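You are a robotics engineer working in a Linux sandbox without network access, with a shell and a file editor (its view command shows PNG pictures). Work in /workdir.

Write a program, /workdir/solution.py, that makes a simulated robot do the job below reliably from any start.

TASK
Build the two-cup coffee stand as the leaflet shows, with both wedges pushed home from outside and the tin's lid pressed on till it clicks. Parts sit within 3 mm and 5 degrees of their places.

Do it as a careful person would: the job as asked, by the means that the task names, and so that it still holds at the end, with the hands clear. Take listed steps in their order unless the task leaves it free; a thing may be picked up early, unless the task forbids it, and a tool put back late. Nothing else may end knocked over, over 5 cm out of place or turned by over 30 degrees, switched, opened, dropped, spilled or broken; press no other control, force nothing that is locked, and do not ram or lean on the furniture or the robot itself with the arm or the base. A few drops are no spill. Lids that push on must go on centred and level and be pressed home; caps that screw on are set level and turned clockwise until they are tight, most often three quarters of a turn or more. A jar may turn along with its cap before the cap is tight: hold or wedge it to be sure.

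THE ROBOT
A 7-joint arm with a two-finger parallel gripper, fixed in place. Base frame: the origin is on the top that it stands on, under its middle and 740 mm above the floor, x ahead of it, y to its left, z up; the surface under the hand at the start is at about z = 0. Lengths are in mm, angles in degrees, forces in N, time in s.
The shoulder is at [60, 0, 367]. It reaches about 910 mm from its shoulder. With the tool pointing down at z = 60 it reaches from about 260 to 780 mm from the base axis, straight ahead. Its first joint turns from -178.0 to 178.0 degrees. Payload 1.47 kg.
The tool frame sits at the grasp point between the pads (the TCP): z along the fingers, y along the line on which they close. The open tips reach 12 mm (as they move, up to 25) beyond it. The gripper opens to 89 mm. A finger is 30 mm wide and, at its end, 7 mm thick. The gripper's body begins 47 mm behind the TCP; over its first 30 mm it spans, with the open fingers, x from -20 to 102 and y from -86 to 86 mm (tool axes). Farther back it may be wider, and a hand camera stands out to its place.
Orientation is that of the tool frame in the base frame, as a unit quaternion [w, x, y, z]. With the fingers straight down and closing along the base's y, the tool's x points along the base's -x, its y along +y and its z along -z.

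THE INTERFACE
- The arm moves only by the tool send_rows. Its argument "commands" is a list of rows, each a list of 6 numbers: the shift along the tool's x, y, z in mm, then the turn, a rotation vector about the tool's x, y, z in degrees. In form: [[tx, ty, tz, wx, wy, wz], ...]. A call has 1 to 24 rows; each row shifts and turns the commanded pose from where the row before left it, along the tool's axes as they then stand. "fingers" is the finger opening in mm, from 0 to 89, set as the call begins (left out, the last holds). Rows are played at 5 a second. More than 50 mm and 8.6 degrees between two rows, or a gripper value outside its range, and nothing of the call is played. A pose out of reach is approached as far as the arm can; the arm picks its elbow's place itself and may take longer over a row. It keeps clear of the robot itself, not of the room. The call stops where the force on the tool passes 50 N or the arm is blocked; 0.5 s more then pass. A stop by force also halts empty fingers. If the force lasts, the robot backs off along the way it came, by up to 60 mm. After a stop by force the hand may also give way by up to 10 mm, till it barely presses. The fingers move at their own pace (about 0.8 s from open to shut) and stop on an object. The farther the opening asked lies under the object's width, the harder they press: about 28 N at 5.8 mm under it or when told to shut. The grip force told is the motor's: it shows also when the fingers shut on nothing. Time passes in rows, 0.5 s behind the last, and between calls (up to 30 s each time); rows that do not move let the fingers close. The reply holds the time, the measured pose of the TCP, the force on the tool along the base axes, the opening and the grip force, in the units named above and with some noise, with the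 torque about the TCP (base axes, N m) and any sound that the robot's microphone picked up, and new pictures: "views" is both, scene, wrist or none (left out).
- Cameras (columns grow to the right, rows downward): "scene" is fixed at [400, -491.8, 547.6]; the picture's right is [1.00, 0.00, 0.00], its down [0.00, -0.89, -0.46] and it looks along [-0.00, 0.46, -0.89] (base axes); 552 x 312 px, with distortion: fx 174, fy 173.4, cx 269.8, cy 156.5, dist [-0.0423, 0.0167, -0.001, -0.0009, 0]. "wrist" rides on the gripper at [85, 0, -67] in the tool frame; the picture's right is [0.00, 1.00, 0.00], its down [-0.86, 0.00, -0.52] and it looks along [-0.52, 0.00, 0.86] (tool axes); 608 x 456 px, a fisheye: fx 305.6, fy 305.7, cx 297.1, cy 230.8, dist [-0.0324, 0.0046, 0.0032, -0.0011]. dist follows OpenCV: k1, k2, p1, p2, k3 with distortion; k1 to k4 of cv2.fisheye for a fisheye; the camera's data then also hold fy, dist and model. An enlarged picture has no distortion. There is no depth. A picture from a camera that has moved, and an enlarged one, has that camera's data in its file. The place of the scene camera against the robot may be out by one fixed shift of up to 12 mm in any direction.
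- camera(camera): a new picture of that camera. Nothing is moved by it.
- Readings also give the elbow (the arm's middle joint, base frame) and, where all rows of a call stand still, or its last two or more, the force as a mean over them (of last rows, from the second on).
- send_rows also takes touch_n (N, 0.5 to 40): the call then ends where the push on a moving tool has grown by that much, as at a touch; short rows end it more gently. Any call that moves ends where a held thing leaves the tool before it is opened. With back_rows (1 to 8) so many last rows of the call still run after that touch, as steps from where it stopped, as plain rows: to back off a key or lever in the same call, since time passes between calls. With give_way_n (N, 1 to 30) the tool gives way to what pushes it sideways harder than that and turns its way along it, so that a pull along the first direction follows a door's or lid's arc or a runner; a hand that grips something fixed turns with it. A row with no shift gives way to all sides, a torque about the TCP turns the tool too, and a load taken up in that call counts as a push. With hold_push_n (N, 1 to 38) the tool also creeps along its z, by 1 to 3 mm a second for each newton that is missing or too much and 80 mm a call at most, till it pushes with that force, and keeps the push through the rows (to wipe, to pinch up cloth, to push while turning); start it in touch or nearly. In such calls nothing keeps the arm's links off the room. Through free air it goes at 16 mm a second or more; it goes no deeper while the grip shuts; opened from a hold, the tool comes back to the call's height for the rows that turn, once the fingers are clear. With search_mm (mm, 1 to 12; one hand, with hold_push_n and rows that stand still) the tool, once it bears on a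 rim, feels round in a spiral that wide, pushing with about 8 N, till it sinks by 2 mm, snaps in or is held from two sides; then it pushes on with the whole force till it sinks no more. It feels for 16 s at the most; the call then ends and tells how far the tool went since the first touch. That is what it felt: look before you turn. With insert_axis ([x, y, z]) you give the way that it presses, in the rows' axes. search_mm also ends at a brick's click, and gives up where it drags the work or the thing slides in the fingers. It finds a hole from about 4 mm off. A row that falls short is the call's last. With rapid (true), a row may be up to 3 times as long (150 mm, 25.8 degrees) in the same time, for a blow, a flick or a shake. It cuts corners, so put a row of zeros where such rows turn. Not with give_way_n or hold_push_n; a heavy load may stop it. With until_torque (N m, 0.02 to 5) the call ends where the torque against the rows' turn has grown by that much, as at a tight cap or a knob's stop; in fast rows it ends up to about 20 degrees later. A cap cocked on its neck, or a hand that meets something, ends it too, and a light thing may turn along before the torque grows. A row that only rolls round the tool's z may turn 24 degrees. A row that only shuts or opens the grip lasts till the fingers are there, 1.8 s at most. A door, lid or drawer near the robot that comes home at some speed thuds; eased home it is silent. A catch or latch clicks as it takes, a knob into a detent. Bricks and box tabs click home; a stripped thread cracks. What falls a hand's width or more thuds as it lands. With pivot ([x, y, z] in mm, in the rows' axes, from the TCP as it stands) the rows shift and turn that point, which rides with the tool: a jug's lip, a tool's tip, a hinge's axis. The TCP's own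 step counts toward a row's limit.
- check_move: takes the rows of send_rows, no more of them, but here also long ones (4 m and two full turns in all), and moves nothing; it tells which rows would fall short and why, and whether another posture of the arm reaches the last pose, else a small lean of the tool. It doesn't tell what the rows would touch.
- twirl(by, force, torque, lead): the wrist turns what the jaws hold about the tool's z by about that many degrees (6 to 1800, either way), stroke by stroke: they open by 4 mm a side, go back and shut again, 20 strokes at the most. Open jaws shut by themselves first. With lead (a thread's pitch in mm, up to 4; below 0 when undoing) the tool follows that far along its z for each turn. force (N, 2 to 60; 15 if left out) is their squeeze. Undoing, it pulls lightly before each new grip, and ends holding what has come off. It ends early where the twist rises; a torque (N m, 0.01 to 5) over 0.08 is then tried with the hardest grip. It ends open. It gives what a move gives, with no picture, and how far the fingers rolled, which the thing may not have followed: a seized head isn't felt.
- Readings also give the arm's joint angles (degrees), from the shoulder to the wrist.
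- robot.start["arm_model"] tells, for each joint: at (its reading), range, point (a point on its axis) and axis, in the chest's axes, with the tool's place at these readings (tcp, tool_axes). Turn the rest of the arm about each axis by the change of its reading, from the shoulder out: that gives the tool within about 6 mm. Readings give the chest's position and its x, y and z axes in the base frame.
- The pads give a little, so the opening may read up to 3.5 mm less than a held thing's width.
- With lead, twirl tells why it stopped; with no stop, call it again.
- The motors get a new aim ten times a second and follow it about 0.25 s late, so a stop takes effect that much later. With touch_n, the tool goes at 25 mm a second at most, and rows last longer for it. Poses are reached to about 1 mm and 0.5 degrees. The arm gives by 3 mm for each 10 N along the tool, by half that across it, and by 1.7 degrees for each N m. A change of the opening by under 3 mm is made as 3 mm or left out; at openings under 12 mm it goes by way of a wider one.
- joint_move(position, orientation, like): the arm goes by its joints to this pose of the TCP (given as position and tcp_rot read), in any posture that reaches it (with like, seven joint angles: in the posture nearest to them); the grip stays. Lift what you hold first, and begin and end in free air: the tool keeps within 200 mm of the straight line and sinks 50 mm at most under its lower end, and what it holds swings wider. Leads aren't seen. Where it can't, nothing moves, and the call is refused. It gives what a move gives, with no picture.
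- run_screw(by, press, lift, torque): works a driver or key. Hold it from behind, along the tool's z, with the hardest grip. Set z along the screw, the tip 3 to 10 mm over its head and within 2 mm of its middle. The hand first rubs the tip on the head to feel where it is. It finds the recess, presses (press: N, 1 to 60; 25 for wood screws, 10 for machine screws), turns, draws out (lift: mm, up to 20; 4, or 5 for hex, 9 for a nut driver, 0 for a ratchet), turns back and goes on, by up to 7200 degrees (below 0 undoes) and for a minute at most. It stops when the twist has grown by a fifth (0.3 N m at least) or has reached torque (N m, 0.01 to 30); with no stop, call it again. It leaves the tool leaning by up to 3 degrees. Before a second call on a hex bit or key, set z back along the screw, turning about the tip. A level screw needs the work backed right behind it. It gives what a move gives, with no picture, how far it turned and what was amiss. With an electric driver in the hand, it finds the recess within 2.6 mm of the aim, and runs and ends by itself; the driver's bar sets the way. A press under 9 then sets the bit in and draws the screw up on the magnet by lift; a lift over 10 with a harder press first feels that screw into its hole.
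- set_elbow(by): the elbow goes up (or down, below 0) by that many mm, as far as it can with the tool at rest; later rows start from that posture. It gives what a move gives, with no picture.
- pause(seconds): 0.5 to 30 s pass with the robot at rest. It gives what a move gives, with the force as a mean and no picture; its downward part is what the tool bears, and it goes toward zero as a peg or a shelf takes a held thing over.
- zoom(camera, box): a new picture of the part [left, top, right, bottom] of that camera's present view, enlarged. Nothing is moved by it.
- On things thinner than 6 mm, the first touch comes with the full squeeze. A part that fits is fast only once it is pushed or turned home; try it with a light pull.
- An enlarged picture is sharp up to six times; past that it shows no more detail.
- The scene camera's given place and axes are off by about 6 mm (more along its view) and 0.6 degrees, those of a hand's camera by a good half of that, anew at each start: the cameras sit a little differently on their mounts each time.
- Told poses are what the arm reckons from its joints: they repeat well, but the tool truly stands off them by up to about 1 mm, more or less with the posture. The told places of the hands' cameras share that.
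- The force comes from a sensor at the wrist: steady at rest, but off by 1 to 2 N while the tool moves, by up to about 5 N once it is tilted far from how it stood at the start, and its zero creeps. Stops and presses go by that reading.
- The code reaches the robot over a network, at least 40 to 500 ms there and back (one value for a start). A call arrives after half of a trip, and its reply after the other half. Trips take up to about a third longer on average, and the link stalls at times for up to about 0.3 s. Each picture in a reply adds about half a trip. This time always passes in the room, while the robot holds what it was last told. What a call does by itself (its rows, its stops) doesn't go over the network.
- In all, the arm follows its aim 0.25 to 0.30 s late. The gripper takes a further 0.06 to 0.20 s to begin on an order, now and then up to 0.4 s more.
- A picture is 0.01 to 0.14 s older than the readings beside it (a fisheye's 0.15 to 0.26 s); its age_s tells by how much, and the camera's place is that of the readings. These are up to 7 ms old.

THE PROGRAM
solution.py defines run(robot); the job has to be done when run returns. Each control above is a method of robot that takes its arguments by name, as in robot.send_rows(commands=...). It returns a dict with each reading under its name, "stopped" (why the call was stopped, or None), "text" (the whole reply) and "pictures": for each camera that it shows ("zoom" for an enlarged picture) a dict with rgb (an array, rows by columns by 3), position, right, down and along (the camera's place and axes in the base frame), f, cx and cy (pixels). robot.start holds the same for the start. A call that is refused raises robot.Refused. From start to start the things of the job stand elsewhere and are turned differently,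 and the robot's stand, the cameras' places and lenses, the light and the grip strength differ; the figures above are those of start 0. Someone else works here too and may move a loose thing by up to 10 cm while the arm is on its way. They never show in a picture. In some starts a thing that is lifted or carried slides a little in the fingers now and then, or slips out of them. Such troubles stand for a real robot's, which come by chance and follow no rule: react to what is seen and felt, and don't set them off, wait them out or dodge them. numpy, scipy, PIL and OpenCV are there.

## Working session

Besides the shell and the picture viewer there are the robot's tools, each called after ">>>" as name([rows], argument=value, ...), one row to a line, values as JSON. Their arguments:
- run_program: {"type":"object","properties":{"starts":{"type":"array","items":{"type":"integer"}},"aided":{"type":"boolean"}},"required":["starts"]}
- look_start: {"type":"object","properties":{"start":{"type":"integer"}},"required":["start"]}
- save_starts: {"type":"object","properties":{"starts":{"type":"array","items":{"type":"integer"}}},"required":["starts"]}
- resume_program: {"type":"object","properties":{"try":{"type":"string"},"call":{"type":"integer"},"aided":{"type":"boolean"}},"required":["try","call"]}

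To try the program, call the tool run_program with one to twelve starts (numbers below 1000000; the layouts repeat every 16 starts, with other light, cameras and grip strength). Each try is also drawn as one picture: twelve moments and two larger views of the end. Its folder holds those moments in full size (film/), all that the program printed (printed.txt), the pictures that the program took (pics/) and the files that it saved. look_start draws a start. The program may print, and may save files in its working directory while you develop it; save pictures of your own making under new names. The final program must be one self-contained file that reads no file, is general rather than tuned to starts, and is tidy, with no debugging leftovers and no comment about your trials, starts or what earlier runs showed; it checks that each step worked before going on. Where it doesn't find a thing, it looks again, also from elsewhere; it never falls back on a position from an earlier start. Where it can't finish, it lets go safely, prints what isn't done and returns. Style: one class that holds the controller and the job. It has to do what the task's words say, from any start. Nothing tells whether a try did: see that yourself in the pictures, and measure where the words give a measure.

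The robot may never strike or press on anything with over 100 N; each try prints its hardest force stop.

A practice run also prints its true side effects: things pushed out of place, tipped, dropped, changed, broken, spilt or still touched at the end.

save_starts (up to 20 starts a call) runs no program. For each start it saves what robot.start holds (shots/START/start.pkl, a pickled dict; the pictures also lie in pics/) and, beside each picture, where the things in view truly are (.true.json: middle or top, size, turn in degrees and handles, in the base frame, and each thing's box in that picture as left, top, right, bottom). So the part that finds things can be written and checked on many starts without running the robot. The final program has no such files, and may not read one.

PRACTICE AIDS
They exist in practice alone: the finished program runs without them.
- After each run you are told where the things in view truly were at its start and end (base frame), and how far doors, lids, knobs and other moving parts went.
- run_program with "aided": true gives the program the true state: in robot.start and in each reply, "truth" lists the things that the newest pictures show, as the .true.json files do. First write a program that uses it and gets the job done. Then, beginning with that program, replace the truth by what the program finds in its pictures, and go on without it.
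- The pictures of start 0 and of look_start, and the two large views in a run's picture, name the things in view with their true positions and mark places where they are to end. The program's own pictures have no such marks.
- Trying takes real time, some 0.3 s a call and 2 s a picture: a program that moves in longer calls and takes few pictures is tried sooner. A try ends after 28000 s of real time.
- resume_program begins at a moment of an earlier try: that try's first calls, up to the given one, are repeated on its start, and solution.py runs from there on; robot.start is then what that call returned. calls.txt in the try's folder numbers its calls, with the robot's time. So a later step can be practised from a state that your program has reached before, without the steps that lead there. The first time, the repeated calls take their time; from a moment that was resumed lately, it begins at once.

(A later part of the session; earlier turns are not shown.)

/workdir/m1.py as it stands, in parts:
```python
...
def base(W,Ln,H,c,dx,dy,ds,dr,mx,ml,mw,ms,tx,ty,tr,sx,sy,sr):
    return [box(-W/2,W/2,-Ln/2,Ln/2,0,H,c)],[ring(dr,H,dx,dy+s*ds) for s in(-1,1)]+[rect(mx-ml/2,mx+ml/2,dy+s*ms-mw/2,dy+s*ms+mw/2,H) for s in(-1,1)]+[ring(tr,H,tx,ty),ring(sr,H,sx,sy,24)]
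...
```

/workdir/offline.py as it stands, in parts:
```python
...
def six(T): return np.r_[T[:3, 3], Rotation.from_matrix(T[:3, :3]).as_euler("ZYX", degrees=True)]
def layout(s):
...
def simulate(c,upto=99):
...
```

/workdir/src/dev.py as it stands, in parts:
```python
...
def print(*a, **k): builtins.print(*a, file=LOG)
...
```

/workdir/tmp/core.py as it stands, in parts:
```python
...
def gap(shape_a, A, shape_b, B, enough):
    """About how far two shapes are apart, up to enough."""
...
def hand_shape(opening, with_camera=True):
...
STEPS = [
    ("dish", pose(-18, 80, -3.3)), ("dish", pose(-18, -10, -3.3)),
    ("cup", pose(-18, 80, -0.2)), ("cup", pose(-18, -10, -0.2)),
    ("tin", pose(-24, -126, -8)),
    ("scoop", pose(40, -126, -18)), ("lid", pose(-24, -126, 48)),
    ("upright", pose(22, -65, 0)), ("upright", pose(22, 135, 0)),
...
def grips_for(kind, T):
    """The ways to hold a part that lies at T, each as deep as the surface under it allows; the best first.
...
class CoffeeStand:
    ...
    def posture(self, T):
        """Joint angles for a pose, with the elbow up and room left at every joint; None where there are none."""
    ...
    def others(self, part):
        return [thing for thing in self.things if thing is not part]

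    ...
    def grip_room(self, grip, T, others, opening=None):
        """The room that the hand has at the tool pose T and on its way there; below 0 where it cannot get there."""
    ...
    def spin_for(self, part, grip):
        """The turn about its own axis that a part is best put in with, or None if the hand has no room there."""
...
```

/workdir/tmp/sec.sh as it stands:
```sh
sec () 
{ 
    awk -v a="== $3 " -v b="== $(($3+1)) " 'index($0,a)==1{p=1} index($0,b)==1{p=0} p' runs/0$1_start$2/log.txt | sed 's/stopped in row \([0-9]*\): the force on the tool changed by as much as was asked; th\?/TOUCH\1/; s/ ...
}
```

```bash
cd /workdir; for f in runs/0[3-6]*_start*/log.txt; do awk -v f=$f '/^== /{step=$2" "$3} /heard.: .thud/{print f, step, $1, $2}' $f; done | awk '{print $2,$3}' | sort | uniq -c | sort -k2 -n; cat mk.sh; cat dev.py 2>/dev/null | head -150
```

```text
      1 #112 t182.9
      1 #113 t197.9
      1 #115 t194.4
      1 #169 t272.2
      1 #170 t291.5
      1 #172 t287.3
      1 #197 t317.9
      1 #200 t336.4
      1 #202 t347.6
      3 0 dish:
      3 3 cup:
      5 5 tin:
      7 6 scoop:
      7 7 lid:
      9 8 upright:
      6 10 rail:
      4 12 wedge:
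      1 13 wedge:
      4 14 crest:
      7 15 collar:
      1 16 collar:
      6 17 sock:
      1 18 sock:
#!/bin/bash
# usage: mk.sh 'RESUME=None;STOP=99;...' [files]
cd /workdir/src
{ cat a_geometry.py b_vision.py b2_colour.py c_class.py d_job.py; echo; echo "RESUME=None;STOP=99;VERBOSE=0;SAVE=1;LAYOUT=0;WATCH=None;DROPS={};SEED=0;PERTURB={}"; echo "$1"
python - "$1" <<'P'
import sys,pickle,re,numpy as np
RESUME=None; exec(sys.argv[1])
if RESUME:
    S={}
    for run,call in RESUME if isinstance(RESUME,list) else [RESUME]:
        t=float(re.search(rf'call {call} t ([\d.]+)',open(f'/workdir/runs/{run}/log.txt').read())[1])
        S[t]=((run,call),open(f'/workdir/runs/{run}/state{call}.pkl','rb').read())
    print('STATES =',S)
    w=pickle.load(open('/workdir/shots/0/start.pkl','rb'))['pictures']['wrist']
    print('LENS =',{k:np.array(v).tolist() for k,v in w.items() if k!='rgb'})
P
cat dev.py ${2:-dev_run.py}; } > ../solution.py
python -m py_compile ../solution.py
```

```bash
cd /workdir; for f in runs/0[3-6]*_start*/log.txt; do awk -v f=$f '/^== /{step=$2" "$3} /heard.: .thud/{ if (step ~ /sock|collar|crest/) print f, step, $0}' $f; done | sed 's/  */ /g' | cut -c1-220; sed -n 262,282p src/a_geometry.py; sed -n 346,366p src/a_geometry.py; sed -n 430,470p src/a_geometry.py; cat src/dev_run.py
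```

```text
runs/032_start20/log.txt 15 collar: #679 t1108.1 send_ {} p[260.7, -579.9, 271.4] F[-0.2, -0.3, -0.4] w17.9/2.1 q[-68, 31, -4, 84, 2, 65, 46] stopped in row 5: the held thing left the tool; the commanded pose is now t {'
runs/032_start22/log.txt 15 collar: #725 t964.8 send_ {} p[267.1, -553.6, 116.1] F[-0.1, 0.6, 1.5] w0.0/21.6 q[-64, 34, -4, 110, -17, 24, 54] stopped in row 6: the held thing left the tool; the commanded pose is now t {'
runs/035_start20/log.txt 15 collar: #812 t1303.1 send_ {} p[261.9, -580.9, 313.2] F[0.0, -0.5, 0.0] w0.0/15.6 q[-69, 29, -3, 79, 1, 71, 45] stopped in row 7: the held thing left the tool; the commanded pose is now t {'he
runs/039_start35/log.txt 16 collar: #1491 t2946.2 send_ {} p[324.6, -691.7, 294.1] F[0.9, -0.2, -0.4] w0.0/21.6 q[-76, 40, 1, 77, 40, 43, -72] stopped in row 7: the held thing left the tool; the commanded pose is now t {
runs/039_start35/log.txt 17 sock: #1583 t3102.6 send_ {'fingers': 23.3} p[310.1, -336.5, 352.3] F[1.0, -0.5, -0.1] w23.0/0.1 q[-52, -10, -1, 124, 0, 66, -53] {'heard': 'thud'}
runs/050_start27/log.txt 14 crest: #1520 t2685.4 send_ {'fingers': 17.9} p[407.0, -52.2, 306.7] F[0.0, 0.5, 0.6] w18.0/0.0 q[-9, -22, 1, 142, 0, 60, 81] {'heard': 'thud'}
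runs/050_start27/log.txt 17 sock: #1783 t3143.0 send_ {'fingers': 23.2} p[321.0, -360.5, 363.1] F[0.1, 0.4, 0.2] w23.1/0.0 q[-52, -6, -2, 117, 0, 69, -54] {'heard': 'thud, thud'}
runs/050_start30/log.txt 15 collar: #853 t1468.3 send_ {'fingers': 70.0} p[194.2, -547.8, 181.2] F[-0.2, 0.1, 0.3] w69.8/0.0 q[-74, 28, -3, 105, 2, 48, 56] {'heard': 'thud'}
runs/050_start40/log.txt 14 crest: #767 t1173.0 send_ {'fingers': 18.0} p[404.4, -65.7, 293.2] F[-0.5, -0.3, -0.2] w18.0/0.1 q[-11, -21, 0, 144, 0, 57, 79] {'heard': 'thud'}
runs/051_start49/log.txt 15 collar: #918 t1499.5 send_ {'fingers': 70.9} p[225.4, -609.7, 115.3] F[-1.9, -0.3, -1.1] w70.8/0.1 q[-74, 46, -2, 86, 2, 48, 13] {'heard': 'thud'}
runs/051_start49/log.txt 17 sock: #1174 t2077.5 send_ {'fingers': 21.0} p[358.8, -487.1, 45.9] F[-1.8, -0.6, -0.9] w21.2/0.0 q[-60, 41, 3, 119, 12, 2, 70] {'the wrist leant on something, up to 11 N': '', 'heard': 'thud',
runs/051_start50/log.txt 14 crest: #888 t1834.2 send_ {'fingers': 18.0} p[413.8, -37.0, 313.6] F[0.6, -0.5, 0.5] w17.9/0.0 q[-6, -21, 0, 140, 0, 61, 84] {'heard': 'thud'}
runs/051_start50/log.txt 14 crest: #889 t1836.4 send_ {} p[413.8, -37.1, 313.6] F[0.4, -0.5, 0.7] w17.9/0.0 q[-6, -21, 0, 140, 0, 61, 84] {'heard': 'thud'}
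runs/051_start50/log.txt 17 sock: #1649 t4659.7 send_ {'fingers': 23.3} p[338.3, -399.9, 354.5] F[0.3, -0.6, -0.5] w23.2/0.0 q[-53, 2, -2, 109, 0, 68, -55] {'heard': 'thud'}
runs/051_start51/log.txt 15 collar: #979 t1861.8 send_ {'fingers': 70.0} p[249.4, -382.3, 269.6] F[-1.3, 0.2, 0.4] w70.1/0.0 q[-65, -4, 2, 132, 0, 52, 69] {'heard': 'thud, thud'}
runs/051_start53/log.txt 17 sock: #1432 t2276.8 send_ {'fingers': 23.2} p[337.1, -278.4, 353.9] F[0.0, -0.6, -0.2] w23.1/0.1 q[-39, -8, -2, 120, -8, 77, -38] {'heard': 'thud'}
runs/068_start72/log.txt 15 collar: #703 t1356.4 send_ {} p[259.4, -580.6, 311.7] F[0.6, 0.1, 0.4] w0.0/19.1 q[-68, 29, -4, 80, 2, 71, 58] stopped in row 6: the held thing left the tool; the commanded pose is now t {'hea
runs/068_start85/log.txt 17 sock: #801 t1169.6 send_ {} p[239.3, -69.8, 227.4] F[1.0, 1.0, 0.2] w11.2/27.5 q[-16, -42, -1, 168, -5, 66, -14] {'heard': 'thud'}
runs/068_start85/log.txt 18 sock: #1293 t1741.2 send_ {} p[402.3, -527.9, 200.2] F[1.2, 0.8, 1.0] w19.3/0.1 q[-55, 39, -2, 82, 0, 60, -56] {'heard': 'thud'}
    section = ring(2.9, 0, sides=12)
    handle = [apply(pose(-27 - 19 * np.sin(a), 0, 33 + 17 * np.cos(a), pitch=90 - np.degrees(a)), section)
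              for a in np.linspace(0.1, np.pi - 0.1, 13)]
    return solid([lathe((27.5, 0), (28, 58)), np.vstack(handle)], [ring(24.9, 58)])


def sock_shape():
    handle = np.vstack([ring(r, x, 9, 0, 16) for r, x in ((4, -40), (6, -43), (6, -77), (4, -80))])[:, [2, 1, 0]]
    bag = lathe((21.6, 0), (18.7, -30), (16, -55), (11.3, -77), (4.4, -91), sides=24)
    return solid([lathe((27, 0), (27, 3.4), (24.8, 4.5)), handle, bag], [ring(19.4, 4.5)])


SHAPES = {
    "base": base_shape(),
    "dish": solid([lathe((34, 0), (35, 15))], [ring(31.9, 15)]),
    "cup": cup_shape(),
    "tin": solid([lathe((27, 0), (27, 62))], [ring(23.9, 62)]),
    "scoop": solid([lathe((3.5, 0), (5, 2.5), (5, 81), sides=24),
                    lathe((17, -5), (15, 5), (8, 11), (0.5, 12), sides=32)[:, [2, 1, 0]] + [0, 0, 98]]),
    "lid": solid([lathe((28, 6), (28, 10.2)), lathe((8, 10.2), (10.1, 26.2), (3, 28), sides=24),
                  lathe((23, 0), (23.5, 6))]),

# How a kind goes in: from what height over its seat, below what height nothing can catch it any more, the height of
# its leading end in its own axes, the push that sends it home, and how far the hand may lean then.
FITS = {kind: Record(**dict(zip(("depth", "inside", "lead", "push", "lean"), values))) for kind, values in {
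    "dish": (3.5, 1.8, 0, 4, 8),
    "cup": (12, 5, 0, 4, 33),
    "tin": (8, 5, 0, 8, 33),
    "scoop": (18, 14, 0, 6, 68),
    "lid": (6, 4.5, 0, 38, 8),
    "upright": (16, 11, -16, 10, 68),
    "rail": (48, 15, 10, 10, 100),
    "board": (42, 30, 0, 10, 8),
    "wedge": (2, 0, 0, 3, 8),
    "crest": (12, 8, -12, 10, 68),
    "collar": (12, 2.5, 0, 10, 8),
    "sock": (92, 10, 0, 4, 68),
}.items()}

# Where a part that catches is tried next, beside its seat. The rail's ends are out of sight while it is held.
SEARCH = [(0, 0), (0, 0), *ring(0.8, 0, sides=6)[:, :2], *ring(1.6, 0, sides=10)[:, :2]]
RAIL_SEARCH = SEARCH + [(0, side * y) for y in range(3, 14, 2) for side in (-1, 1)]
              + pinches([(-17, 0, 18), (1, 0, 18)], 14, (8,), (180, 0), 14, skews=SKEWS)
              + pinches([(19, 0, 7), (28, 0, 7)], 10, (5,), (180, 0), 16, skews=SKEWS)),
    "crest": (pinches((0, 0, 30), 6, (16, 4), (90, -90))
              + pinches((0, 0, 26), 83, (4,), (0, 180), 30)
              + pinches((0, 0, 17.5), 59, (4,), (0, 180), 20, about=pose(roll=90))),
    "collar": pinches((0, 0, 17), 60, (10, 4), AROUND, drop=6),
    "sock": (pinches((-60, 0, 9), 12, (19, 9), (180, 0))
             + pinches((-58, 0, 9), 12, (8,), AROUND, 20, about=pose(pitch=90))
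             + pinches((0, 0, 2), 54, (6,), AROUND, 30, drop=18)
             + pinches((0, 0, -66), 30, (12,), AROUND, 90)),
}


def grips_for(kind, T):
    """The ways to hold a part that lies at T, each as deep as the surface under it allows; the best first.

    Those that are not final serve only to fetch it to a better spot, or to set it upright.
    """
    grips, floor = [], max(0, lowest(SHAPES[kind], T))
    for number, pinch in enumerate(PINCHES[kind]):
        frame = T @ pinch.frame
        slant = abs(frame[2, 1])
        if slant > 0.7:
            continue
        down = unit(frame[2, 1] * frame[:3, 1] - [0, 0, 1])
        frame[:3, :3] = np.c_[np.cross(frame[:3, 1], down), frame[:3, 1], down]
        opening = min(89, pinch.width + (16 if slant < 0.2 else 9))
        height = (frame[2, 3] - floor - 1.5 - max(0, slant - 0.02) * (opening / 2 + 7)) / -down[2]
        sine, cosine = abs(np.sin(np.radians(pinch.lean))), np.cos(np.radians(pinch.lean))
        depth = min(pinch.depth, height / (sine + cosine))
        if slant > 0.1 and depth < min(3, pinch.depth):
            continue
        aside = np.sign(pinch.lean) * max(0, 15 - (height - depth * cosine) / (sine + 1e-9))
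        tool = inv(T) @ frame @ pose(pitch=-pinch.lean) @ pose(-aside, 0, depth - tip_reach(pinch.width - 2))
        final = 180 - tilt_of(tool) < FITS[kind].lean and np.allclose(pinch.aligned, pose()) and not pinch.drags
        grips.append(Record(T=tool, aligned=pinch.aligned, width=pinch.width, opening=opening, lean=pinch.lean,
                            number=number, drop=pinch.drop, final=final, drags=pinch.drags,
                            cost=pinch.cost + 30 * (not final) + 40 * slant))
    return sorted(grips, key=lambda grip: grip.cost)



    def lift(self, part):
        super().lift(part)
        if part.kind in PERTURB: self.held.T = self.held.T @ pose(*PERTURB.pop(part.kind))
        if part.kind in DROPS and (self.held.grip.spin is not None):
            share, height = DROPS.pop(part.kind)
            seat = self.base.T @ part.place
            if share:
                goal = self.aim.copy(); goal[:2, 3] += share * (seat - part.T)[:2, 3]
                top = max([120] + [highest(t.shape, t.T) for t in self.others(part) if norm(apply(t.T, t.shape.middle)[:2] - goal[:2, 3]) < t.shape.radius + 110])
                goal[2, 3] = top + height + self.hang(goal)
                self.travel(self.within_reach(goal))
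            else:
                self.go(raised(self.aim, height - 30))
            print("TEST DROP", part.kind, round(share, 2), six(part.T))
            self.note(self.robot.send_rows(commands=[[0.0] * 6] * 2, fingers=float(min(89, self.width + 12))))
            self.note(self.robot.send_rows(commands=[[0.0] * 6] * 6))
            self.fingers(0)

    def build(self):
        global DROPS
        if RESUME:
            vars(self).update(pickle.loads(STATE))
            for t in self.things + self.surroundings: t.shape = SHAPES[t.kind]
        else:
            self.survey(); self.next = 0
            for t in self.things[1:]: print("  thing", t.kind, np.r_[apply(t.T, t.shape.middle), yaw_of(t.T)].round(1))
        if isinstance(DROPS, list):
            rng = np.random.default_rng(int(abs(self.camera_error[0]) * 1e5) + SEED)
            DROPS = {str(rng.choice(k.split("|"))): (rng.uniform(0.1, 0.6) * (rng.random() < 0.6), rng.uniform(5, 40)) for k in DROPS}; print("DROPS", DROPS)
        todo = [(k, p) for k, p in STEPS[:2]] + [("clear", None)] + STEPS[2:] + [("review", None)]
        while self.next < min(len(todo), STOP):
            kind, place = todo[self.next]
            self.fingers(self.width)
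            self.checkpoint(f"{self.next} {kind}")
            if kind == "clear": self.clear_wedges()
            elif kind == "review": self.review("scoop", "lid", "crest", "sock")
            else:
                if kind == "board": self.review("cup")
                try: self.install(kind, place)
                except RuntimeError as e:
                    print("GAVE UP", kind, e); builtins.print("gave up", kind, str(e)[:60])
                    if kind not in ("scoop", "crest", "sock", "lid", "rail", "cup", "wedge", "collar"): self.withdraw(); raise
                    self.withdraw()
                    for t in self.things:
                        if t.place is place: t.kind_failed = True
            self.next += 1
        self.withdraw()
        self.checkpoint("end")


def run(robot):
    global RESUME, STATE
    if RESUME:
        RESUME, STATE = STATES[min(STATES, key=lambda t: abs(t - robot.start["t"]))]
    spy = Spy(robot)
    if RESUME:
        spy.start = dict(robot.start, pictures={"wrist": dict(LENS, rgb=np.zeros((456, 608, 3), np.uint8))})
    d = Dev(spy)
    try: d.build()
    except Exception as e:
        print(traceback.format_exc()); builtins.print("FAILED at", getattr(d, "next", None), spy.n, repr(e)[:150])
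```

```bash
cd /workdir; cat src/dev.py; cat tmp/why.py; sed -n 1,40p offline.py
```

```text
import pickle, os, time, traceback, builtins
LOG = open("log.txt", "w", buffering=1)
def print(*a, **k): builtins.print(*a, file=LOG)
np.set_printoptions(precision=2, suppress=True, linewidth=220)
NAMES = {"dish": "drip dish", "cup": "enamel cup", "upright": "stand upright", "wedge": "locking wedge", "collar": "brass collar",
         "sock": "flannel coffee sock", "rail": "name rail", "board": "stand top board", "crest": "painted crest", "scoop": "wooden coffee scoop"}


def six(T):
    return np.r_[T[:3, 3], Rotation.from_matrix(T[:3, :3]).as_euler("ZYX", degrees=True)]


class Spy:
    def __init__(s, robot):
        s.r = robot; s.start = robot.start; s.Refused = robot.Refused; s.n = RESUME[1] if RESUME else 0; s.truth = None

    def __getattr__(s, name):
        def call(**k):
            if WATCH and name == "send_rows": k["views"] = "scene"
            try: rep = getattr(s.r, name)(**k)
            except s.Refused as e:
                print("   REFUSED", name, str(e)[:150], np.round(k.get("position", 0)), np.round(k.get("like", 0))); raise
            finally: s.n += 1
            if rep.get("truth") and rep.get("pictures"): s.truth = rep["truth"]
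            extra = {a: b for a, b in rep.items() if a not in ("stopped", "text", "t", "position", "tcp_rot", "force", "moment", "gripper_width", "finger_force", "joint angles", "elbow", "chest position", "chest axes", "pictures", "truth", "mean force", "joints allow a turn about the tool's z of")}
            if name == "check_move":
                if "short" in rep["text"]: print("   check:", rep["text"][:250], list(rep))
            elif "position" in rep and (VERBOSE or rep["stopped"] or extra or "hold_push_n" in k):
                opts = {a: b for a, b in k.items() if a in ("touch_n", "hold_push_n", "search_mm", "fingers")}
                print(f"   #{s.n} t{rep['t']} {name[:5]} {opts} p{rep['position']} F{rep['force']} w{rep['gripper_width']}/{rep['finger_force']} q{np.round(rep['joint angles']).astype(int).tolist()}", (rep["stopped"] or "")[:75], {a: b for a, b in extra.items() if not a.startswith("stopped")} or "")
            if WATCH and name == "send_rows": print("      watch", rep["t"], rep["position"], [(t["centre"], t["tilt"], t["yaw"]) for t in rep["truth"] if WATCH in t["name"]])
            return rep
        return call


class Dev(CoffeeStand):
    count = 0

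    def snap(self, *a, **k):
        v = super().snap(*a, **k)
        self.count += 1; v.number = self.count
        if SAVE:
            d = dict(vars(v)); d.pop("log"); d.pop("colours", 0); d["lens"] = {a: b for a, b in v.lens.items() if a != "rgb"}
            d["rgb"] = cv2.imencode(".jpg", v.rgb[..., ::-1], [cv2.IMWRITE_JPEG_QUALITY, 97, cv2.IMWRITE_JPEG_SAMPLING_FACTOR, cv2.IMWRITE_JPEG_SAMPLING_FACTOR_444])[1]
            d["things"] = [(t.kind, t.T, t.place) for t in self.things]; d["held"] = bool(self.held); d["truth"] = self.robot.truth
            pickle.dump(d, open(f"v{self.count:03d}.pkl", "wb"))
        return v

    def true(self, part, T):
        """error of the bbox centre against the nearest true thing of that kind"""
        name = NAMES.get(part.kind, part.kind)
        L = [t for t in self.robot.truth or [] if t["name"].endswith(name) or t["name"].split()[-1] == part.kind]
        if not L: return ""
        c = apply(T, part.shape.middle); t = min(L, key=lambda t: norm(t["centre"] - c))
        return f" TRUE{(t['centre'] - c).round(1)} y{'' if part.kind in ROUND else round(wrap(t['yaw'] + (0 if part.kind == 'wedge' else 90) - yaw_of(T)))} t{t['tilt']}/{tilt_of(T):.0f}"

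    def draw(self, part, view, was, T, ok, share, **extra):
        if SAVE:
            im = np.ascontiguousarray((255 * (view.rgb / 255.) ** 0.7).astype(np.uint8)[..., ::-1])
            P = outline(part.shape, T, view, self.blockers(part, view))[0]
            for uv in project(view.lens, view.camera, apply(T, P)):
                cv2.circle(im, tuple(int(x * 16) for x in uv), 14, (0, 255, 0) if ok else (255, 0, 255), -1, cv2.LINE_AA, 4)
            cv2.putText(im, f"v{view.number} {part.kind} {share:.2f}", (5, 22), 0, 0.7, (0, 255, 255), 2)
            cv2.imwrite(f"f{view.number:03d}{part.kind}.jpg", im)
            pickle.dump(dict(kind=part.kind, was=was, T=T, index=([t is part for t in self.things]+[True]).index(True), **extra), open(f"f{view.number:03d}{part.kind}.pkl", "wb"))

    def measure(self, part, view, *a, **k):
        was = part.T
        ok = super().measure(part, view, *a, **k)
        T = self.last_fit.T
        print(f" v{view.number} {part.kind} {'ok' if ok else 'MISS'} {self.last_fit.share:.2f} at {six(T).round(1)} d {untwist(inv(was) @ T).round(1)}{self.true(part, T)}")
        self.draw(part, view, was, T, ok, self.last_fit.share, a=a, k=k)
        return ok

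    def measure_held(self):
        r = super().measure_held(); L, part = self.last_fit, self.held.part
        print(f" v{L.view.number} held {part.kind} {L.first:.2f} {r:.2f} at {six(L.T).round(1)} d {untwist(inv(L.pads) @ L.T @ inv(L.expected) @ L.pads).round(1)}{self.true(part, L.T)}")
        self.draw(part, L.view, L.expected, L.T, True, r, grip=self.held.grip)
        return r

    def choose_grip(self, part, *a, **k):
        g = super().choose_grip(part, *a, **k)
        if g is None: print(" NO GRIP", part.kind, six(part.T)); return g
        print(f" grip {part.kind} #{g.number} lean {g.lean} yaw {wrap(yaw_of(part.T @ g.T) + 180):.0f} spin {g.spin} room {self.grip_room(g, part.T @ g.T, self.others(part)):.1f}")
        return g

    def free_spot(self, part, *a):
        t = time.process_time(); T = super().free_spot(part, *a); print(" spot", six(T), round(time.process_time() - t, 1)); return T

    def calibrate(self):
        was = six(self.base.T); ok = super().calibrate(); print(" cal", self.camera_error, six(self.base.T), round(self.last_fit.share, 2), "from", was); return ok

    def press(self, *a, **k):
        if self.held: print("  before press", six(inv(a[1]) @ self.held.part.T))
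        r = super().press(*a, **k)
        
        if self.held: print("  after press", six(inv(a[1]) @ self.held.part.T))
        return r

    def checkpoint(self, name):
        state = {a: b for a, b in vars(self).items() if a not in ("robot", "reply", "fisheye", "last_fit")}
        every = self.things + self.surroundings
        for t in every: t.shape = None
        pickle.dump(state, open(f"state{self.robot.n}.pkl", "wb"))
        for t in every: t.shape = SHAPES[t.kind]
        print(f"== {name}: call {self.robot.n} t {self.reply['t']} cpu {time.process_time():.0f}")

    def find_again(self, part, near, stood=True):
        print("FIND AGAIN", part.kind, six(part.T), "near", near); super().find_again(part, near, stood); print("FOUND", six(part.T))

    def make_out(self, part, point, ways, reach, anyhow=False):
        was, t = part.T, time.process_time()
        score, T = r = super().make_out(part, point, ways, reach, anyhow); L = self.last_fit
        T = was if T is None else T
        print(f" make_out v{[v.number for v in L.views]} {part.kind} at {point.round()} {len(ways)} -> {score:.2f} {six(T).round(1)} {self.true(part, T)} cpu {time.process_time() - t:.0f}")
        for v in L.views: self.draw(part, v, was, T, score > 0.5, score, point=point)
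        return r

    def drag_spot(self, part, *a):
        t = time.process_time(); T = super().drag_spot(part, *a); print(" drag spot", six(T), round(time.process_time() - t, 1)); return T

    def report(self, part):
        print("  SEATED", part.kind, untwist(inv(part.seat) @ part.T).round(1), "nominal", untwist(inv(self.base.T @ part.place) @ part.T)[:3], [x for x in self.sounds if x])

    def squeeze_home(self, *a):
        global VERBOSE
        was, VERBOSE = VERBOSE, 1
        try: super().squeeze_home(*a)
        finally: VERBOSE = was

    def recover(self, part, trouble):
        print("TROUBLE", self.robot.n, self.reply["t"], trouble, "|", self.reply["text"][:300].replace("\n", " "))
        builtins.print("trouble", self.robot.n, str(trouble)[:70])
        super().recover(part, trouble)
import sys; sys.path.insert(0,'/workdir')
from off2 import *
from collections import Counter
def state(run,n,kind,p):
    v=loadview(run,n); c=layout(5 if v.things[0][1][1,3]>-200 else 0)
    c.things=[c.thing(k,T) for k,T,_ in v.things]; c.base=c.things[0]
    for t,(k,T,pl) in zip(c.things,v.things): t.place=pl
    part=max([t for t in c.things if t.kind==kind and t.place is not None],key=lambda t:norm((t.T-c.base.T@t.place)[:3,3])); part.T=pose(*p); return c,part
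def why(c,part):
    R=Counter()
    for g in grips_for(part.kind,part.T):
        T=part.T@g.T; p=PINCHES[part.kind][g.number]; key=(tuple(p.frame[:3,3]),p.width)
        if not fits_round(part.kind,g): r='self'
        elif lowest(hand_shape(g.width),T)<1: r='floor'
        else:
            gaps=[(gap(hand_shape(g.opening),T,o.shape,o.T,25),o.kind) for o in c.surroundings+c.others(part)]; m=min(gaps)
            r=m[1] if m[0]<1 else 'reach' if c.posture(T) is None or c.posture(T@pose(z=-25)) is None else 'way' if c.grip_room(g,T,c.others(part))<1 else 'OK'
        R[(key,r)]+=1
    for k in sorted(R): print(np.array(k[0][0]),k[0][1],k[1],R[k])
if __name__=='__main__':
    c,part=state(sys.argv[1],int(sys.argv[2]),sys.argv[3],eval(sys.argv[4])); print('low',lowest(part.shape,part.T)); why(c,part)
import sys,time,glob,json,pickle,os
src=''.join(open(f'/workdir/src/{f}').read() for f in ('a_geometry.py','b_vision.py','b2_colour.py','c_class.py','d_job.py'))
open('/workdir/tmp/core.py','w').write(src); sys.path.insert(0,'/workdir/tmp')
from core import *
import tools
np.set_printoptions(precision=2,suppress=True,linewidth=200)
def six(T): return np.r_[T[:3, 3], Rotation.from_matrix(T[:3, :3]).as_euler("ZYX", degrees=True)]
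def layout(s):
    c=CoffeeStand(Record(start=tools.load(s))); L=100*(s==5); F={}
    for f in glob.glob(f'/workdir/shots/{s}/pics/*.true.json'):
        for t in json.load(open(f))['things']: F[(t['name'],tuple(t['centre']))]=t
    c.base=c.thing('base',pose(315,-250+L,BASE_TOP)); c.things.append(c.base)
    c.things+=[c.thing("parts rack",pose(375,95+L,12)),c.thing("sock rack",pose(460,-585+L,110))]
    c.surroundings.append(c.thing("leaflet and wall",c.things[1].T)); c.clutter=120; c.calibrated=True
    for t in F.values():
        kind=[k for k in SHAPES if t["name"].split()[-1]==k]
        if not kind or kind[0]=='base': continue
        kind=kind[0]; T=pose(*t["centre"][:2],0,t["yaw"]+(0 if kind=="wedge" else 90))@pose(*(-SHAPES[kind].middle*[1,1,0]))
        T[2,3]={"scoop":5,"upright":22.5,"rail":12,"crest":24.5,"sock":110}.get(kind,0)
        c.things.append(c.thing(kind,T))
    c.map_table(); return c
def take(c,part,out,once=False):
    for _ in range(5):
        try:
            t=time.time(); g=c.choose_grip(part,c.others(part))
            if g is None: raise RuntimeError('no room')
            room=c.grip_room(g,part.T@g.T,c.others(part))
            if g.spin is None:
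                T=(c.drag_spot if g.drags else c.free_spot)(part,g,part.T); z=lowest(part.shape,T)
                if tilt_of(part.T)>10:
                    t0=tilt_of(T)
                    if not g.drags: a,_,r=way_down(part.shape,part.T,g); T=T@inv(a)@r
                    out.append(f'<tilt {t0:.0f}>{tilt_of(T):.0f} drop {z:.0f}>')
                part.T=T; out.append(f'{part.kind}[#{g.number} l{g.lean} r{room:.0f}->{part.T[0,3]:.0f},{part.T[1,3]:.0f} {time.time()-t:.0f}s]')
                if once: return True
            else:
                if g.lean or room<8 or (g.number and part.kind not in ROUND): out.append(f'{part.kind}(#{g.number} l{g.lean} r{room:.0f})')
                part.T=c.base.T@part.place; return True
        except RuntimeError as e:
            out.append(f'!!{e} {part.T[:2,3].round()}'); break
```

```bash
cd /workdir; cat > tmp/g85.py <<'E'
import sys; sys.path.insert(0,'/workdir')
import offline
from offline import *
E
grep -n "__main__" offline.py; cat off2.py | head -30
python - <<'E'
import sys; sys.path.insert(0,'/workdir')
from off2 import *
c=layout(5)
for k,p in STEPS[:-2]:
    part=[t for t in c.things if t.kind==k and t.place is None][0]; part.place=p; part.T=c.base.T@p
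socks=[t for t in c.things if t.kind=='sock']
for k,p in STEPS[-2:]:
    part=min([t for t in socks if t.place is None],key=lambda t:norm((t.T-c.base.T@p)[:2,3])); part.place=p
    for g in grips_for('sock',part.T)[:8]:
        T=c.base.T@p@g.T
        print(g.number,g.lean,g.cost,six(T).round(),T[:3,0].round(2),sorted([(round(gap(hand_shape(g.width),T,o.shape,o.T,40),1),o.kind) for o in c.surroundings+c.others(part)])[:3], c.posture(T), c.grip_room(g,part.T@g.T,c.others(part)))
    part.T=c.base.T@p
E
./mk.sh 'STOP=18;RESUME=("068_start85",774);VERBOSE=1;SAVE=1;WATCH="crest"'
```

```text
53:if __name__=='__main__':
from offline import *
def loadview(run, n, err=np.zeros(6)):
    d = tools.pk(f'{run}/v{n:03d}.pkl'); rgb = np.ascontiguousarray(cv2.imdecode(d['rgb'], 1)[..., ::-1])
    v = Record(**d); v.rgb = rgb; v.lens = dict(d['lens'], rgb=rgb); v.log = np.log(rgb.astype(np.float32) + 25)
    v.saved_camera = v.camera; v.camera = v.told @ twist(err); return v
def overlay(c, part, T, view, col=(0,255,0), im=None):
    if im is None: im = np.ascontiguousarray(tools.gam(view.rgb))
    P = outline(part.shape, T, view, c.blockers(part, view))[0]
    for uv in project(view.lens, view.camera, apply(T, P)):
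        cv2.circle(im, tuple(int(x * 16) for x in uv), 11, col, -1, cv2.LINE_AA, 4)
    return imTraceback (most recent call last):
  File "<stdin>", line 5, in <module>
IndexError: list index out of range
```

>>> resume_program(try="068_start85", call=773, aided=true)

```text
start 85: the program ran to its end; ended at 1186 s after 36 calls; force stops 0; side effects: none; picture: runs/069_start85/film.png
truly, at the start (base frame, mm): drip dish middle [314.0, -381.0, 8.0], turned -102.0 degrees; enamel cup middle [172.0, -382.0, 29.0], turned -75.0 degrees; stand upright middle [440.0, 295.0, 116.0], turned -90.0 degrees; locking wedge middle [181.0, -31.0, 12.0], turned -86.0 degrees; brass collar middle [229.0, -626.0, 11.0], turned -103.0 degrees; flannel coffee sock middle [434.0, -442.0, 72.0], turned -90.0 degrees; drip dish middle [279.0, -478.0, 8.0], turned -88.0 degrees; enamel cup middle [129.0, -475.0, 29.0], turned -102.0 degrees; stand upright middle [440.0, 230.0, 116.0], turned -90.0 degrees; locking wedge middle [219.0, -174.0, 12.0], turned 89.0 degrees; brass collar middle [330.0, -613.0, 11.0], turned -111.0 degrees; flannel coffee sock middle [434.0, -528.0, 72.0], turned -90.0 degrees; name rail middle [375.0, 195.0, 36.0], turned -90.0 degrees; stand top board middle [217.0, 198.0, 7.0], turned -115.0 degrees; painted crest middle [445.0, 155.0, 42.0], turned -90.0 degrees; wooden coffee scoop middle [448.0, 83.0, 62.0], turned -90.0 degrees
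truly, at the end (base frame, mm): enamel cup middle [286.0, -69.0, 57.0], turned -90.0 degrees; stand upright middle [337.0, -15.0, 120.0], turned -90.0 degrees; locking wedge middle [328.0, -214.0, 215.0], turned 90.0 degrees; brass collar middle [298.0, -160.0, 201.0], turned -49.0 degrees; flannel coffee sock middle [272.0, -70.0, 173.0], turned -90.0 degrees; drip dish middle [297.0, -160.0, 32.0], turned -90.0 degrees; enamel cup middle [286.0, -160.0, 57.0], turned -91.0 degrees; stand upright middle [337.0, -215.0, 120.0], turned -90.0 degrees; locking wedge middle [328.0, -16.0, 215.0], turned -90.0 degrees; brass collar middle [299.0, -70.0, 201.0], turned -48.0 degrees; flannel coffee sock middle [434.0, -528.0, 72.0], turned -90.0 degrees; name rail middle [353.0, -115.0, 164.0], turned -90.0 degrees; stand top board middle [313.0, -115.0, 195.0], turned -90.0 degrees; painted crest middle [352.0, -115.0, 220.0], turned -90.0 degrees; wooden coffee scoop middle [358.0, -276.0, 66.0], turned -90.0 degrees; small coffee tin middle [292.0, -277.0, 51.0], turned -75.0 degrees
```

```bash
cd /workdir; cut -c1-210 runs/069_start85/log.txt | sed 's/  */ /g' | grep -A1 "#79[5-9]\|#80[0-3]" | grep -v "^--"; sed -n 41,80p offline.py
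```

```text
 #796 t1160.5 send_ {'touch_n': 6} p[240.0, -70.2, 327.4] F[0.9, 1.0, 0.4] w11.2/28.0 q[-16, -48, -1, 154, -4, 86, -16] 
 watch 1160.5 [240.0, -70.2, 327.4] [([352.0, -115.0, 220.0], 0, -90.0)]
 #797 t1161.5 send_ {'touch_n': 6} p[240.3, -69.1, 324.4] F[0.9, 1.1, 0.2] w11.2/28.2 q[-16, -48, -1, 154, -4, 85, -15] 
 watch 1161.5 [240.3, -69.1, 324.4] [([352.0, -115.0, 220.0], 0, -90.0)]
 #798 t1162.5 send_ {'touch_n': 6} p[240.0, -70.1, 321.9] F[1.0, 1.0, 0.4] w11.2/27.9 q[-16, -48, -1, 155, -4, 85, -16] 
 watch 1162.5 [240.0, -70.1, 321.9] [([352.0, -115.0, 220.0], 0, -90.0)]
 #799 t1163.5 send_ {'touch_n': 6} p[240.7, -69.2, 320.7] F[0.9, 1.2, 0.2] w11.2/28.3 q[-16, -48, -1, 155, -4, 85, -15] 
 watch 1163.5 [240.7, -69.2, 320.7] [([352.0, -115.0, 220.0], 0, -90.0)]
 #800 t1169.0 send_ {'touch_n': 4} p[239.3, -69.1, 237.3] F[0.7, 0.9, 0.3] w11.2/28.0 q[-16, -43, -1, 166, -5, 68, -14] 
 watch 1169.0 [239.3, -69.1, 237.3] [([352.0, -115.0, 220.0], 0, -90.0)]
 #801 t1170.6 send_ {'touch_n': 4} p[239.7, -69.2, 226.5] F[0.8, 1.0, 0.5] w11.2/28.1 q[-16, -42, -1, 168, -5, 66, -14] stopped in row 5: the force on the tool changed by as much as was asked; th 
 watch 1170.6 [239.7, -69.2, 226.5] [([352.0, -115.0, 220.0], 0, -90.0)]
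 #802 t1171.6 send_ {} p[240.5, -69.9, 227.0] F[0.8, 1.0, 0.3] w11.2/28.0 q[-16, -42, -1, 167, -5, 66, -14] 
 watch 1171.6 [240.5, -69.9, 227.0] [([352.0, -115.0, 220.0], 0, -90.0)]
 #803 t1173.3 send_ {'touch_n': 4} p[240.9, -69.9, 225.7] F[0.8, 1.1, 0.9] w11.2/27.7 q[-16, -42, -2, 168, -5, 65, -14] stopped in row 5: the force on the tool changed by as much as was asked; th 
 watch 1173.3 [240.9, -69.9, 225.7] [([352.0, -115.0, 220.0], 0, -90.0)]
    else: out.append('!!loop')
    if not once: part.T=c.base.T@part.place
def simulate(c,upto=99):
    out=[]
    for n,(kind,place) in enumerate(STEPS[:upto]):
        if n==2:
            for w in [t for t in c.things if t.kind=='wedge']:
                if not any(c.grip_room(g,w.T@g.T,c.with_stand(w))>8 for g in c.final_grips(w,w.T)): take(c,w,out,True)
        parts=[t for t in c.things if t.kind==kind and t.place is None]
        if not parts: c.things.append(c.thing(kind,c.base.T@place)); c.things[-1].place=place; continue
        part=min(parts,key=lambda t:norm((t.T-c.base.T@place)[:2,3])); part.place=place; take(c,part,out)
    return ' '.join(out)
if __name__=='__main__':
    for s in range(16):
        t=time.time(); print(s,simulate(layout(s)),f'{time.time()-t:.0f}s',flush=True)
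```

```bash
cd /workdir; cat > tmp/g85.py <<'E'
import sys; sys.path.insert(0,'/workdir')
from off2 import *
for s in (5,0):
  c=layout(s); simulate(c,len(STEPS)-2)
  socks=[t for t in c.things if t.kind=='sock']
  for k,p in STEPS[-2:]:
    part=min([t for t in socks if t.place is None],key=lambda t:norm((t.T-c.base.T@p)[:2,3])); part.place=p
    for g in grips_for('sock',part.T)[:6]:
        T=c.base.T@p@g.T
        print(g.number,g.lean,round(g.cost,1),T[:3,3].round(),T[:3,0].round(2),sorted([(round(float(gap(hand_shape(g.width),T,o.shape,o.T,40)),1),o.kind) for o in c.surroundings+c.others(part)])[:3], None if c.posture(T) is None else c.posture(T).round(), round(c.grip_room(g,part.T@g.T,c.others(part)),1), c.spin_for(part,g))
    part.T=c.base.T@p; print()
print(c.arm.limits)
E
python tmp/g85.py; grep -h -A4 "grip sock" runs/06[0-8]_start*/log.txt | grep "grip sock\|#[0-9]* t" | sed 's/  */ /g' | cut -c1-130 | head -40
```

```text
0 0 0.0 [237. -70. 228.] [ 1. -0.  0.] [(3.0, 'board'), (15.0, 'collar'), (40.0, 'base')] None 11.5 None
1 -12 4.0 [236. -70. 227.] [ 0.98 -0.    0.21] [(2.0, 'board'), (10.7, 'collar'), (21.8, 'robot')] None 7.0 None
2 12 4.0 [238. -70. 227.] [ 0.98 -0.   -0.21] [(5.7, 'board'), (14.8, 'collar'), (20.4, 'crest')] [-17. -42.   0. 168.  -4.  66. -16.] 10.8 0
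26 0 4.0 [237. -70. 228.] [-1.  0.  0.] [(3.0, 'board'), (14.6, 'robot'), (15.0, 'collar')] None 11.5 None
3 -22 7.3 [235. -70. 227.] [ 0.93 -0.    0.37] [(-0.6, 'robot'), (3.9, 'board'), (7.2, 'collar')] None 5.5 None
4 22 7.3 [239. -70. 227.] [ 0.93 -0.   -0.37] [(5.8, 'crest'), (6.9, 'board'), (14.4, 'collar')] [-15. -30.   0. 160.  -6.  71. -12.] 10.3 0

0 0 0.0 [ 237. -160.  228.] [ 1. -0.  0.] [(3.0, 'board'), (15.0, 'collar'), (40.0, 'base')] [-42. -42.  -0. 169.  -0.  53. -42.] 11.5 0
1 -12 4.0 [ 236. -160.  227.] [ 0.98 -0.    0.21] [(2.0, 'board'), (10.7, 'collar'), (40.0, 'base')] None 7.0 20
2 12 4.0 [ 238. -160.  227.] [ 0.98 -0.   -0.21] [(5.7, 'board'), (14.8, 'collar'), (20.4, 'crest')] [-36. -31.  -0. 161.  -8.  60. -31.] 10.8 0
26 0 4.0 [ 237. -160.  228.] [-1.  0.  0.] [(3.0, 'board'), (15.0, 'collar'), (40.0, 'base')] [-42. -42.  -0. 169.  -0.  53. 138.] 11.5 0
3 -22 7.3 [ 235. -160.  227.] [ 0.93 -0.    0.37] [(3.9, 'board'), (7.2, 'collar'), (38.8, 'upright')] None 5.5 20
4 22 7.3 [ 239. -160.  227.] [ 0.93 -0.   -0.37] [(5.8, 'crest'), (6.9, 'board'), (14.4, 'collar')] [-32. -22.  -0. 155. -12.  66. -25.] 10.3 0

0 0 0.0 [ 237. -170.  228.] [ 1. -0.  0.] [(3.0, 'board'), (15.0, 'collar'), (40.0, 'base')] [-44. -40.   0. 168.  -0.  52. -44.] 11.5 0
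1 -12 4.0 [ 236. -170.  227.] [ 0.98 -0.    0.21] [(2.0, 'board'), (10.7, 'collar'), (40.0, 'base')] None 7.0 20
2 12 4.0 [ 238. -170.  227.] [ 0.98 -0.   -0.21] [(5.7, 'board'), (14.8, 'collar'), (20.4, 'crest')] [-38. -29.  -0. 160.  -9.  59. -33.] 10.8 0
26 0 4.0 [ 237. -170.  228.] [-1.  0.  0.] [(3.0, 'board'), (15.0, 'collar'), (40.0, 'base')] [-44. -40.   0. 168.  -0.  52. 136.] 11.5 0
3 -22 7.3 [ 235. -170.  227.] [ 0.93 -0.    0.37] [(3.9, 'board'), (7.2, 'collar'), (38.6, 'upright')] None 5.5 20
4 22 7.3 [ 239. -170.  227.] [ 0.93 -0.   -0.37] [(5.8, 'crest'), (6.9, 'board'), (14.4, 'collar')] [-33. -20.  -0. 154. -13.  66. -26.] 10.3 0

0 0 0.0 [ 237. -260.  228.] [ 1. -0.  0.] [(3.0, 'board'), (15.0, 'collar'), (40.0, 'base')] [-56. -22.   0. 156.  -0.  46. -56.] -1 0
1 -12 4.0 [ 236. -260.  227.] [ 0.98 -0.    0.21] [(2.0, 'board'), (10.7, 'collar'), (40.0, 'base')] [-61. -26.  -0. 161.  16.  40. -73.] 7.0 0
2 12 4.0 [ 238. -260.  227.] [ 0.98 -0.   -0.21] [(5.7, 'board'), (14.8, 'collar'), (20.4, 'crest')] [-50. -15.  -0. 150. -11.  54. -43.] -1 0
26 0 4.0 [ 237. -260.  228.] [-1.  0.  0.] [(3.0, 'board'), (15.0, 'collar'), (40.0, 'base')] [-56. -22.   0. 156.  -0.  46. 124.] -1 0
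3 -22 7.3 [ 235. -260.  227.] [ 0.93 -0.    0.37] [(3.9, 'board'), (7.2, 'collar'), (38.8, 'upright')] [-66. -28.  -0. 164.  33.  39. -91.] 5.5 0
4 22 7.3 [ 239. -260.  227.] [ 0.93 -0.   -0.37] [(5.8, 'crest'), (6.9, 'board'), (14.4, 'collar')] [-45.  -9.  -0. 144. -18.  62. -35.] -1 0

[[-175.  175.]
 [-116.  118.]
 [-175.  175.]
 [  -3.  181.]
 [-175.  175.]
 [ -95.  178.]
 [-175.  175.]]
 grip sock #0 lean 0 yaw 180 spin 0 room 11.0
 grip sock #1 lean -12 yaw 180 spin 0 room 6.9
 grip sock #0 lean 0 yaw 180 spin 0 room 11.0
 grip sock #1 lean -12 yaw 180 spin 0 room 6.9
 grip sock #0 lean 0 yaw -180 spin 0 room 11.0
 grip sock #1 lean -12 yaw -180 spin 0 room 6.9
 grip sock #0 lean 0 yaw 180 spin 0 room 11.0
 grip sock #1 lean -12 yaw 180 spin 0 room 6.9
 grip sock #0 lean 0 yaw 180 spin 0 room 11.0
 grip sock #1 lean -12 yaw 180 spin 0 room 6.9
 grip sock #0 lean 0 yaw 180 spin 0 room 11.0
 grip sock #1 lean -12 yaw 180 spin 0 room 6.9
 grip sock #0 lean 0 yaw -180 spin 0 room 11.0
 grip sock #1 lean -12 yaw -180 spin 0 room 6.9
 grip sock #2 lean 12 yaw 180 spin 0 room 10.4
 grip sock #0 lean 0 yaw 180 spin 0 room 11.0
```

```bash
cd /workdir; source tmp/sec.sh; sec 68 85 19 3000 150 > tmp/s19.txt; wc -l tmp/s19.txt; grep -n "grip\|spot\|FOUND\|TROUBLE\|SEATED\|NO GRIP" tmp/s19.txt | cut -c1-110 | head -90
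```

```text
954 tmp/s19.txt
9:FOUND [ 398.68 7.66 3.04 -7.42 -87.2 -139.47]
11: SEATED crest [ 48.4 122.2 -198.8 -110.3 -32. -106.4] nominal [ 47.39 122.1 -200.28] ['thud']
12: grip crest #(255, 20) lean 20 yaw -105 spin None room 14.8
15: drag spot [ 425.15 -9.33 3.02 3.59 -87.7 -151.47] 7.6
20:FOUND [422.46 -6.27 2.65 178.93 86.73 146.17]
21: grip crest #78 lean 0 yaw -57 spin None room 1.9
26:FOUND [410.05 -13.67 2.53 179.39 86.89 147.34]
27: grip crest #55 lean -22 yaw 33 spin None room 1.7
33:FOUND [ 406.09 -9.77 2.64 -179.12 87.22 150.16]
34: grip crest #(120, 20) lean 20 yaw 120 spin None room 11.1
37: drag spot [ 424.88 -8.87 2.64 -179.47 87.22 150.16] 8.6
45:FOUND [ 424.73 -8.38 3.06 -7.55 -87.63 -142.67]
46: grip crest #78 lean 0 yaw -60 spin None room 1.8
51:FOUND [ 412.74 -16.11 3.49 -9.86 -88.05 -142.23]
52: grip crest #(105, 20) lean 20 yaw 105 spin None room 11.0
55: drag spot [ 424.51 -18.23 3.49 -9.79 -88.05 -142.23] 12.3
62:FOUND [ 422.78 -17.18 3.56 -27.03 -87.5 -125.19]
63: grip crest #78 lean 0 yaw -62 spin None room 4.0
66: spot [ 337.53 -420.61 5.06 123.17 -87.5 -125.19] 0.9
71:FOUND [ 338.22 -418.55 3.33 -130.12 89.15 51.69]
72: grip crest #61 lean -46 yaw 179 spin 180 room 21.7
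78:FOUND [ 371.78 -417.09 3.25 -134.26 89.43 46.64]
79: grip crest #61 lean -46 yaw 180 spin 180 room 21.5
85:FOUND [ 404.98 -416.42 2.32 -59.78 -89.75 60.17]
86: grip crest #74 lean -46 yaw -180 spin 0 room 20.4
93:FOUND [ 432.92 -420.16 3.78 103.44 -89.8 -86.09]
94: grip crest #76 lean -54 yaw -162 spin 0 room 10.0
99:FOUND [ 432.98 -420.7 3.99 96.91 -89.45 -79.43]
100: grip crest #74 lean -46 yaw -162 spin 0 room 8.2
106:FOUND [ 454.32 -421.19 3.03 60.08 -89.42 -9.08]
107: grip crest #(180, -40) lean -40 yaw -180 spin None room 5.5
112:FOUND [ 453.96 -421.33 3.14 59.91 -89.33 -9.07]
113: grip crest #(180, -40) lean -40 yaw -180 spin None room 5.6
116: drag spot [ 361.13 -416.43 3.14 59.73 -89.33 -9.07] 1.6
121:FOUND [ 364.87 -418.91 3.52 18.78 -89.49 32.72]
122: grip crest #74 lean -46 yaw -129 spin 0 room 17.9
128:FOUND [ 385.55 -394.62 3.37 56.3 -89.42 -4.84]
129: grip crest #76 lean -54 yaw -128 spin 0 room 14.8
135:FOUND [ 405.28 -369.76 4.09 -98.83 89.51 46.1 ]
136: grip crest #64 lean -62 yaw -144 spin 180 room 8.6
143:FOUND [ 431.99 -348.9 3.09 -105.82 89.84 85.37]
144: grip crest #78 lean 0 yaw 79 spin None room 1.9
147: spot [ 337.27 -423.14 3.12 -104.93 89.84 85.37] 0.5
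152:FOUND [ 338.65 -423.22 4.09 -144.87 89.6 46.8 ]
153: grip crest #61 lean -46 yaw 169 spin 180 room 18.4
159:FOUND [ 373.51 -427.89 3.17 -24.77 -85.58 3. ]
160: grip crest #58 lean 30 yaw -22 spin None room 20.7
165:FOUND [ 379.09 -437.28 2.92 -21.29 -86.04 -0.19]
166: grip crest #58 lean 30 yaw -21 spin None room 19.7
172:FOUND [ 388.97 -440.27 2.78 -21.69 -86.34 -0.45]
173: grip crest #58 lean 30 yaw -22 spin None room 13.8
188:FOUND [ 394.72 -453.4 2.94 -18.75 -86.39 -3.01]
189: grip crest #58 lean 30 yaw -22 spin None room 9.3
221:FOUND [ 403.14 -469.76 2.34 152.62 85.04 -4.04]
222: grip crest #59 lean -38 yaw 156 spin 180 room 15.4
252:FOUND [ 432.24 -487.31 8.17 150.36 -87.34 -174.62]
253: grip crest #60 lean 38 yaw -24 spin None room 1.3
267:FOUND [ 432.51 -486.88 6.9 139.6 -87.2 -164.52]
268: grip crest #(165, -40) lean -40 yaw 165 spin None room 16.6
278: drag spot [ 355.89 -467.41 6.9 139.48 -87.2 -164.52] 3.1
303:FOUND [ 357.18 -469.52 2.53 -48.11 -84.43 23.33]
304: grip crest #72 lean -38 yaw 153 spin 0 room 25.0
336:FOUND [ 384.12 -450.05 3.76 172.22 89.66 8.6 ]
337: grip crest #61 lean -46 yaw 164 spin 180 room 22.9
369:FOUND [ 418.01 -456.79 3.55 127.24 89.69 -32.72]
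370: grip crest #57 lean -30 yaw 160 spin None room 1.1
390:FOUND [ 417.61 -456.18 3.15 144.03 89.58 -16.66]
391: grip crest #57 lean -30 yaw 161 spin None room 1.0
412:FOUND [ 423.09 -468.09 3.26 -129.36 89.2 71.94]
413: grip crest #57 lean -30 yaw 159 spin None room 3.9
433:FOUND [ 422.87 -467.95 2.8 -157.22 89.28 40.24]
434: grip crest #57 lean -30 yaw 163 spin None room 6.8
455:FOUND [ 433.2 -476.42 2.73 -171.22 89.17 28.79]
456: grip crest #59 lean -38 yaw 160 spin None room 3.9
476:FOUND [ 433.54 -476.71 3.12 175.1 89.3 15.79]
477: grip crest #59 lean -38 yaw 159 spin None room 2.9
509:FOUND [ 449.31 -498.43 2.61 -157.61 -89.54 124.02]
510:TROUBLE 2340 3496.1 the crest could not be taken
521:FOUND [ 449.27 -498.8 2.78 -152.97 -89.47 118.74]
522: grip crest #(165, -40) lean -40 yaw 165 spin None room 1.4
540:FOUND [ 448.84 -498.6 3.08 -163.27 -89.18 129.62]
541: grip crest #(165, -40) lean -40 yaw 165 spin None room 1.7
551: drag spot [ 354.56 -459.8 3.08 -163.56 -89.18 129.62] 3.7
576:FOUND [ 390.45 -473.67 3.46 134.02 89.11 -11.53]
577: grip crest #57 lean -30 yaw 145 spin None room 12.1
609:FOUND [ 404.19 -479.1 3. -5.65 -86.7 -28.06]
610: grip crest #72 lean -38 yaw 148 spin 0 room 10.1
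640:FOUND [ 409.56 -503.72 2.87 -92.93 89.6 130.24]
641: grip crest #102 lean -54 yaw -133 spin None room 1.5
656:FOUND [ 409.7 -503.02 1.98 -49.58 89.65 172.42]
```

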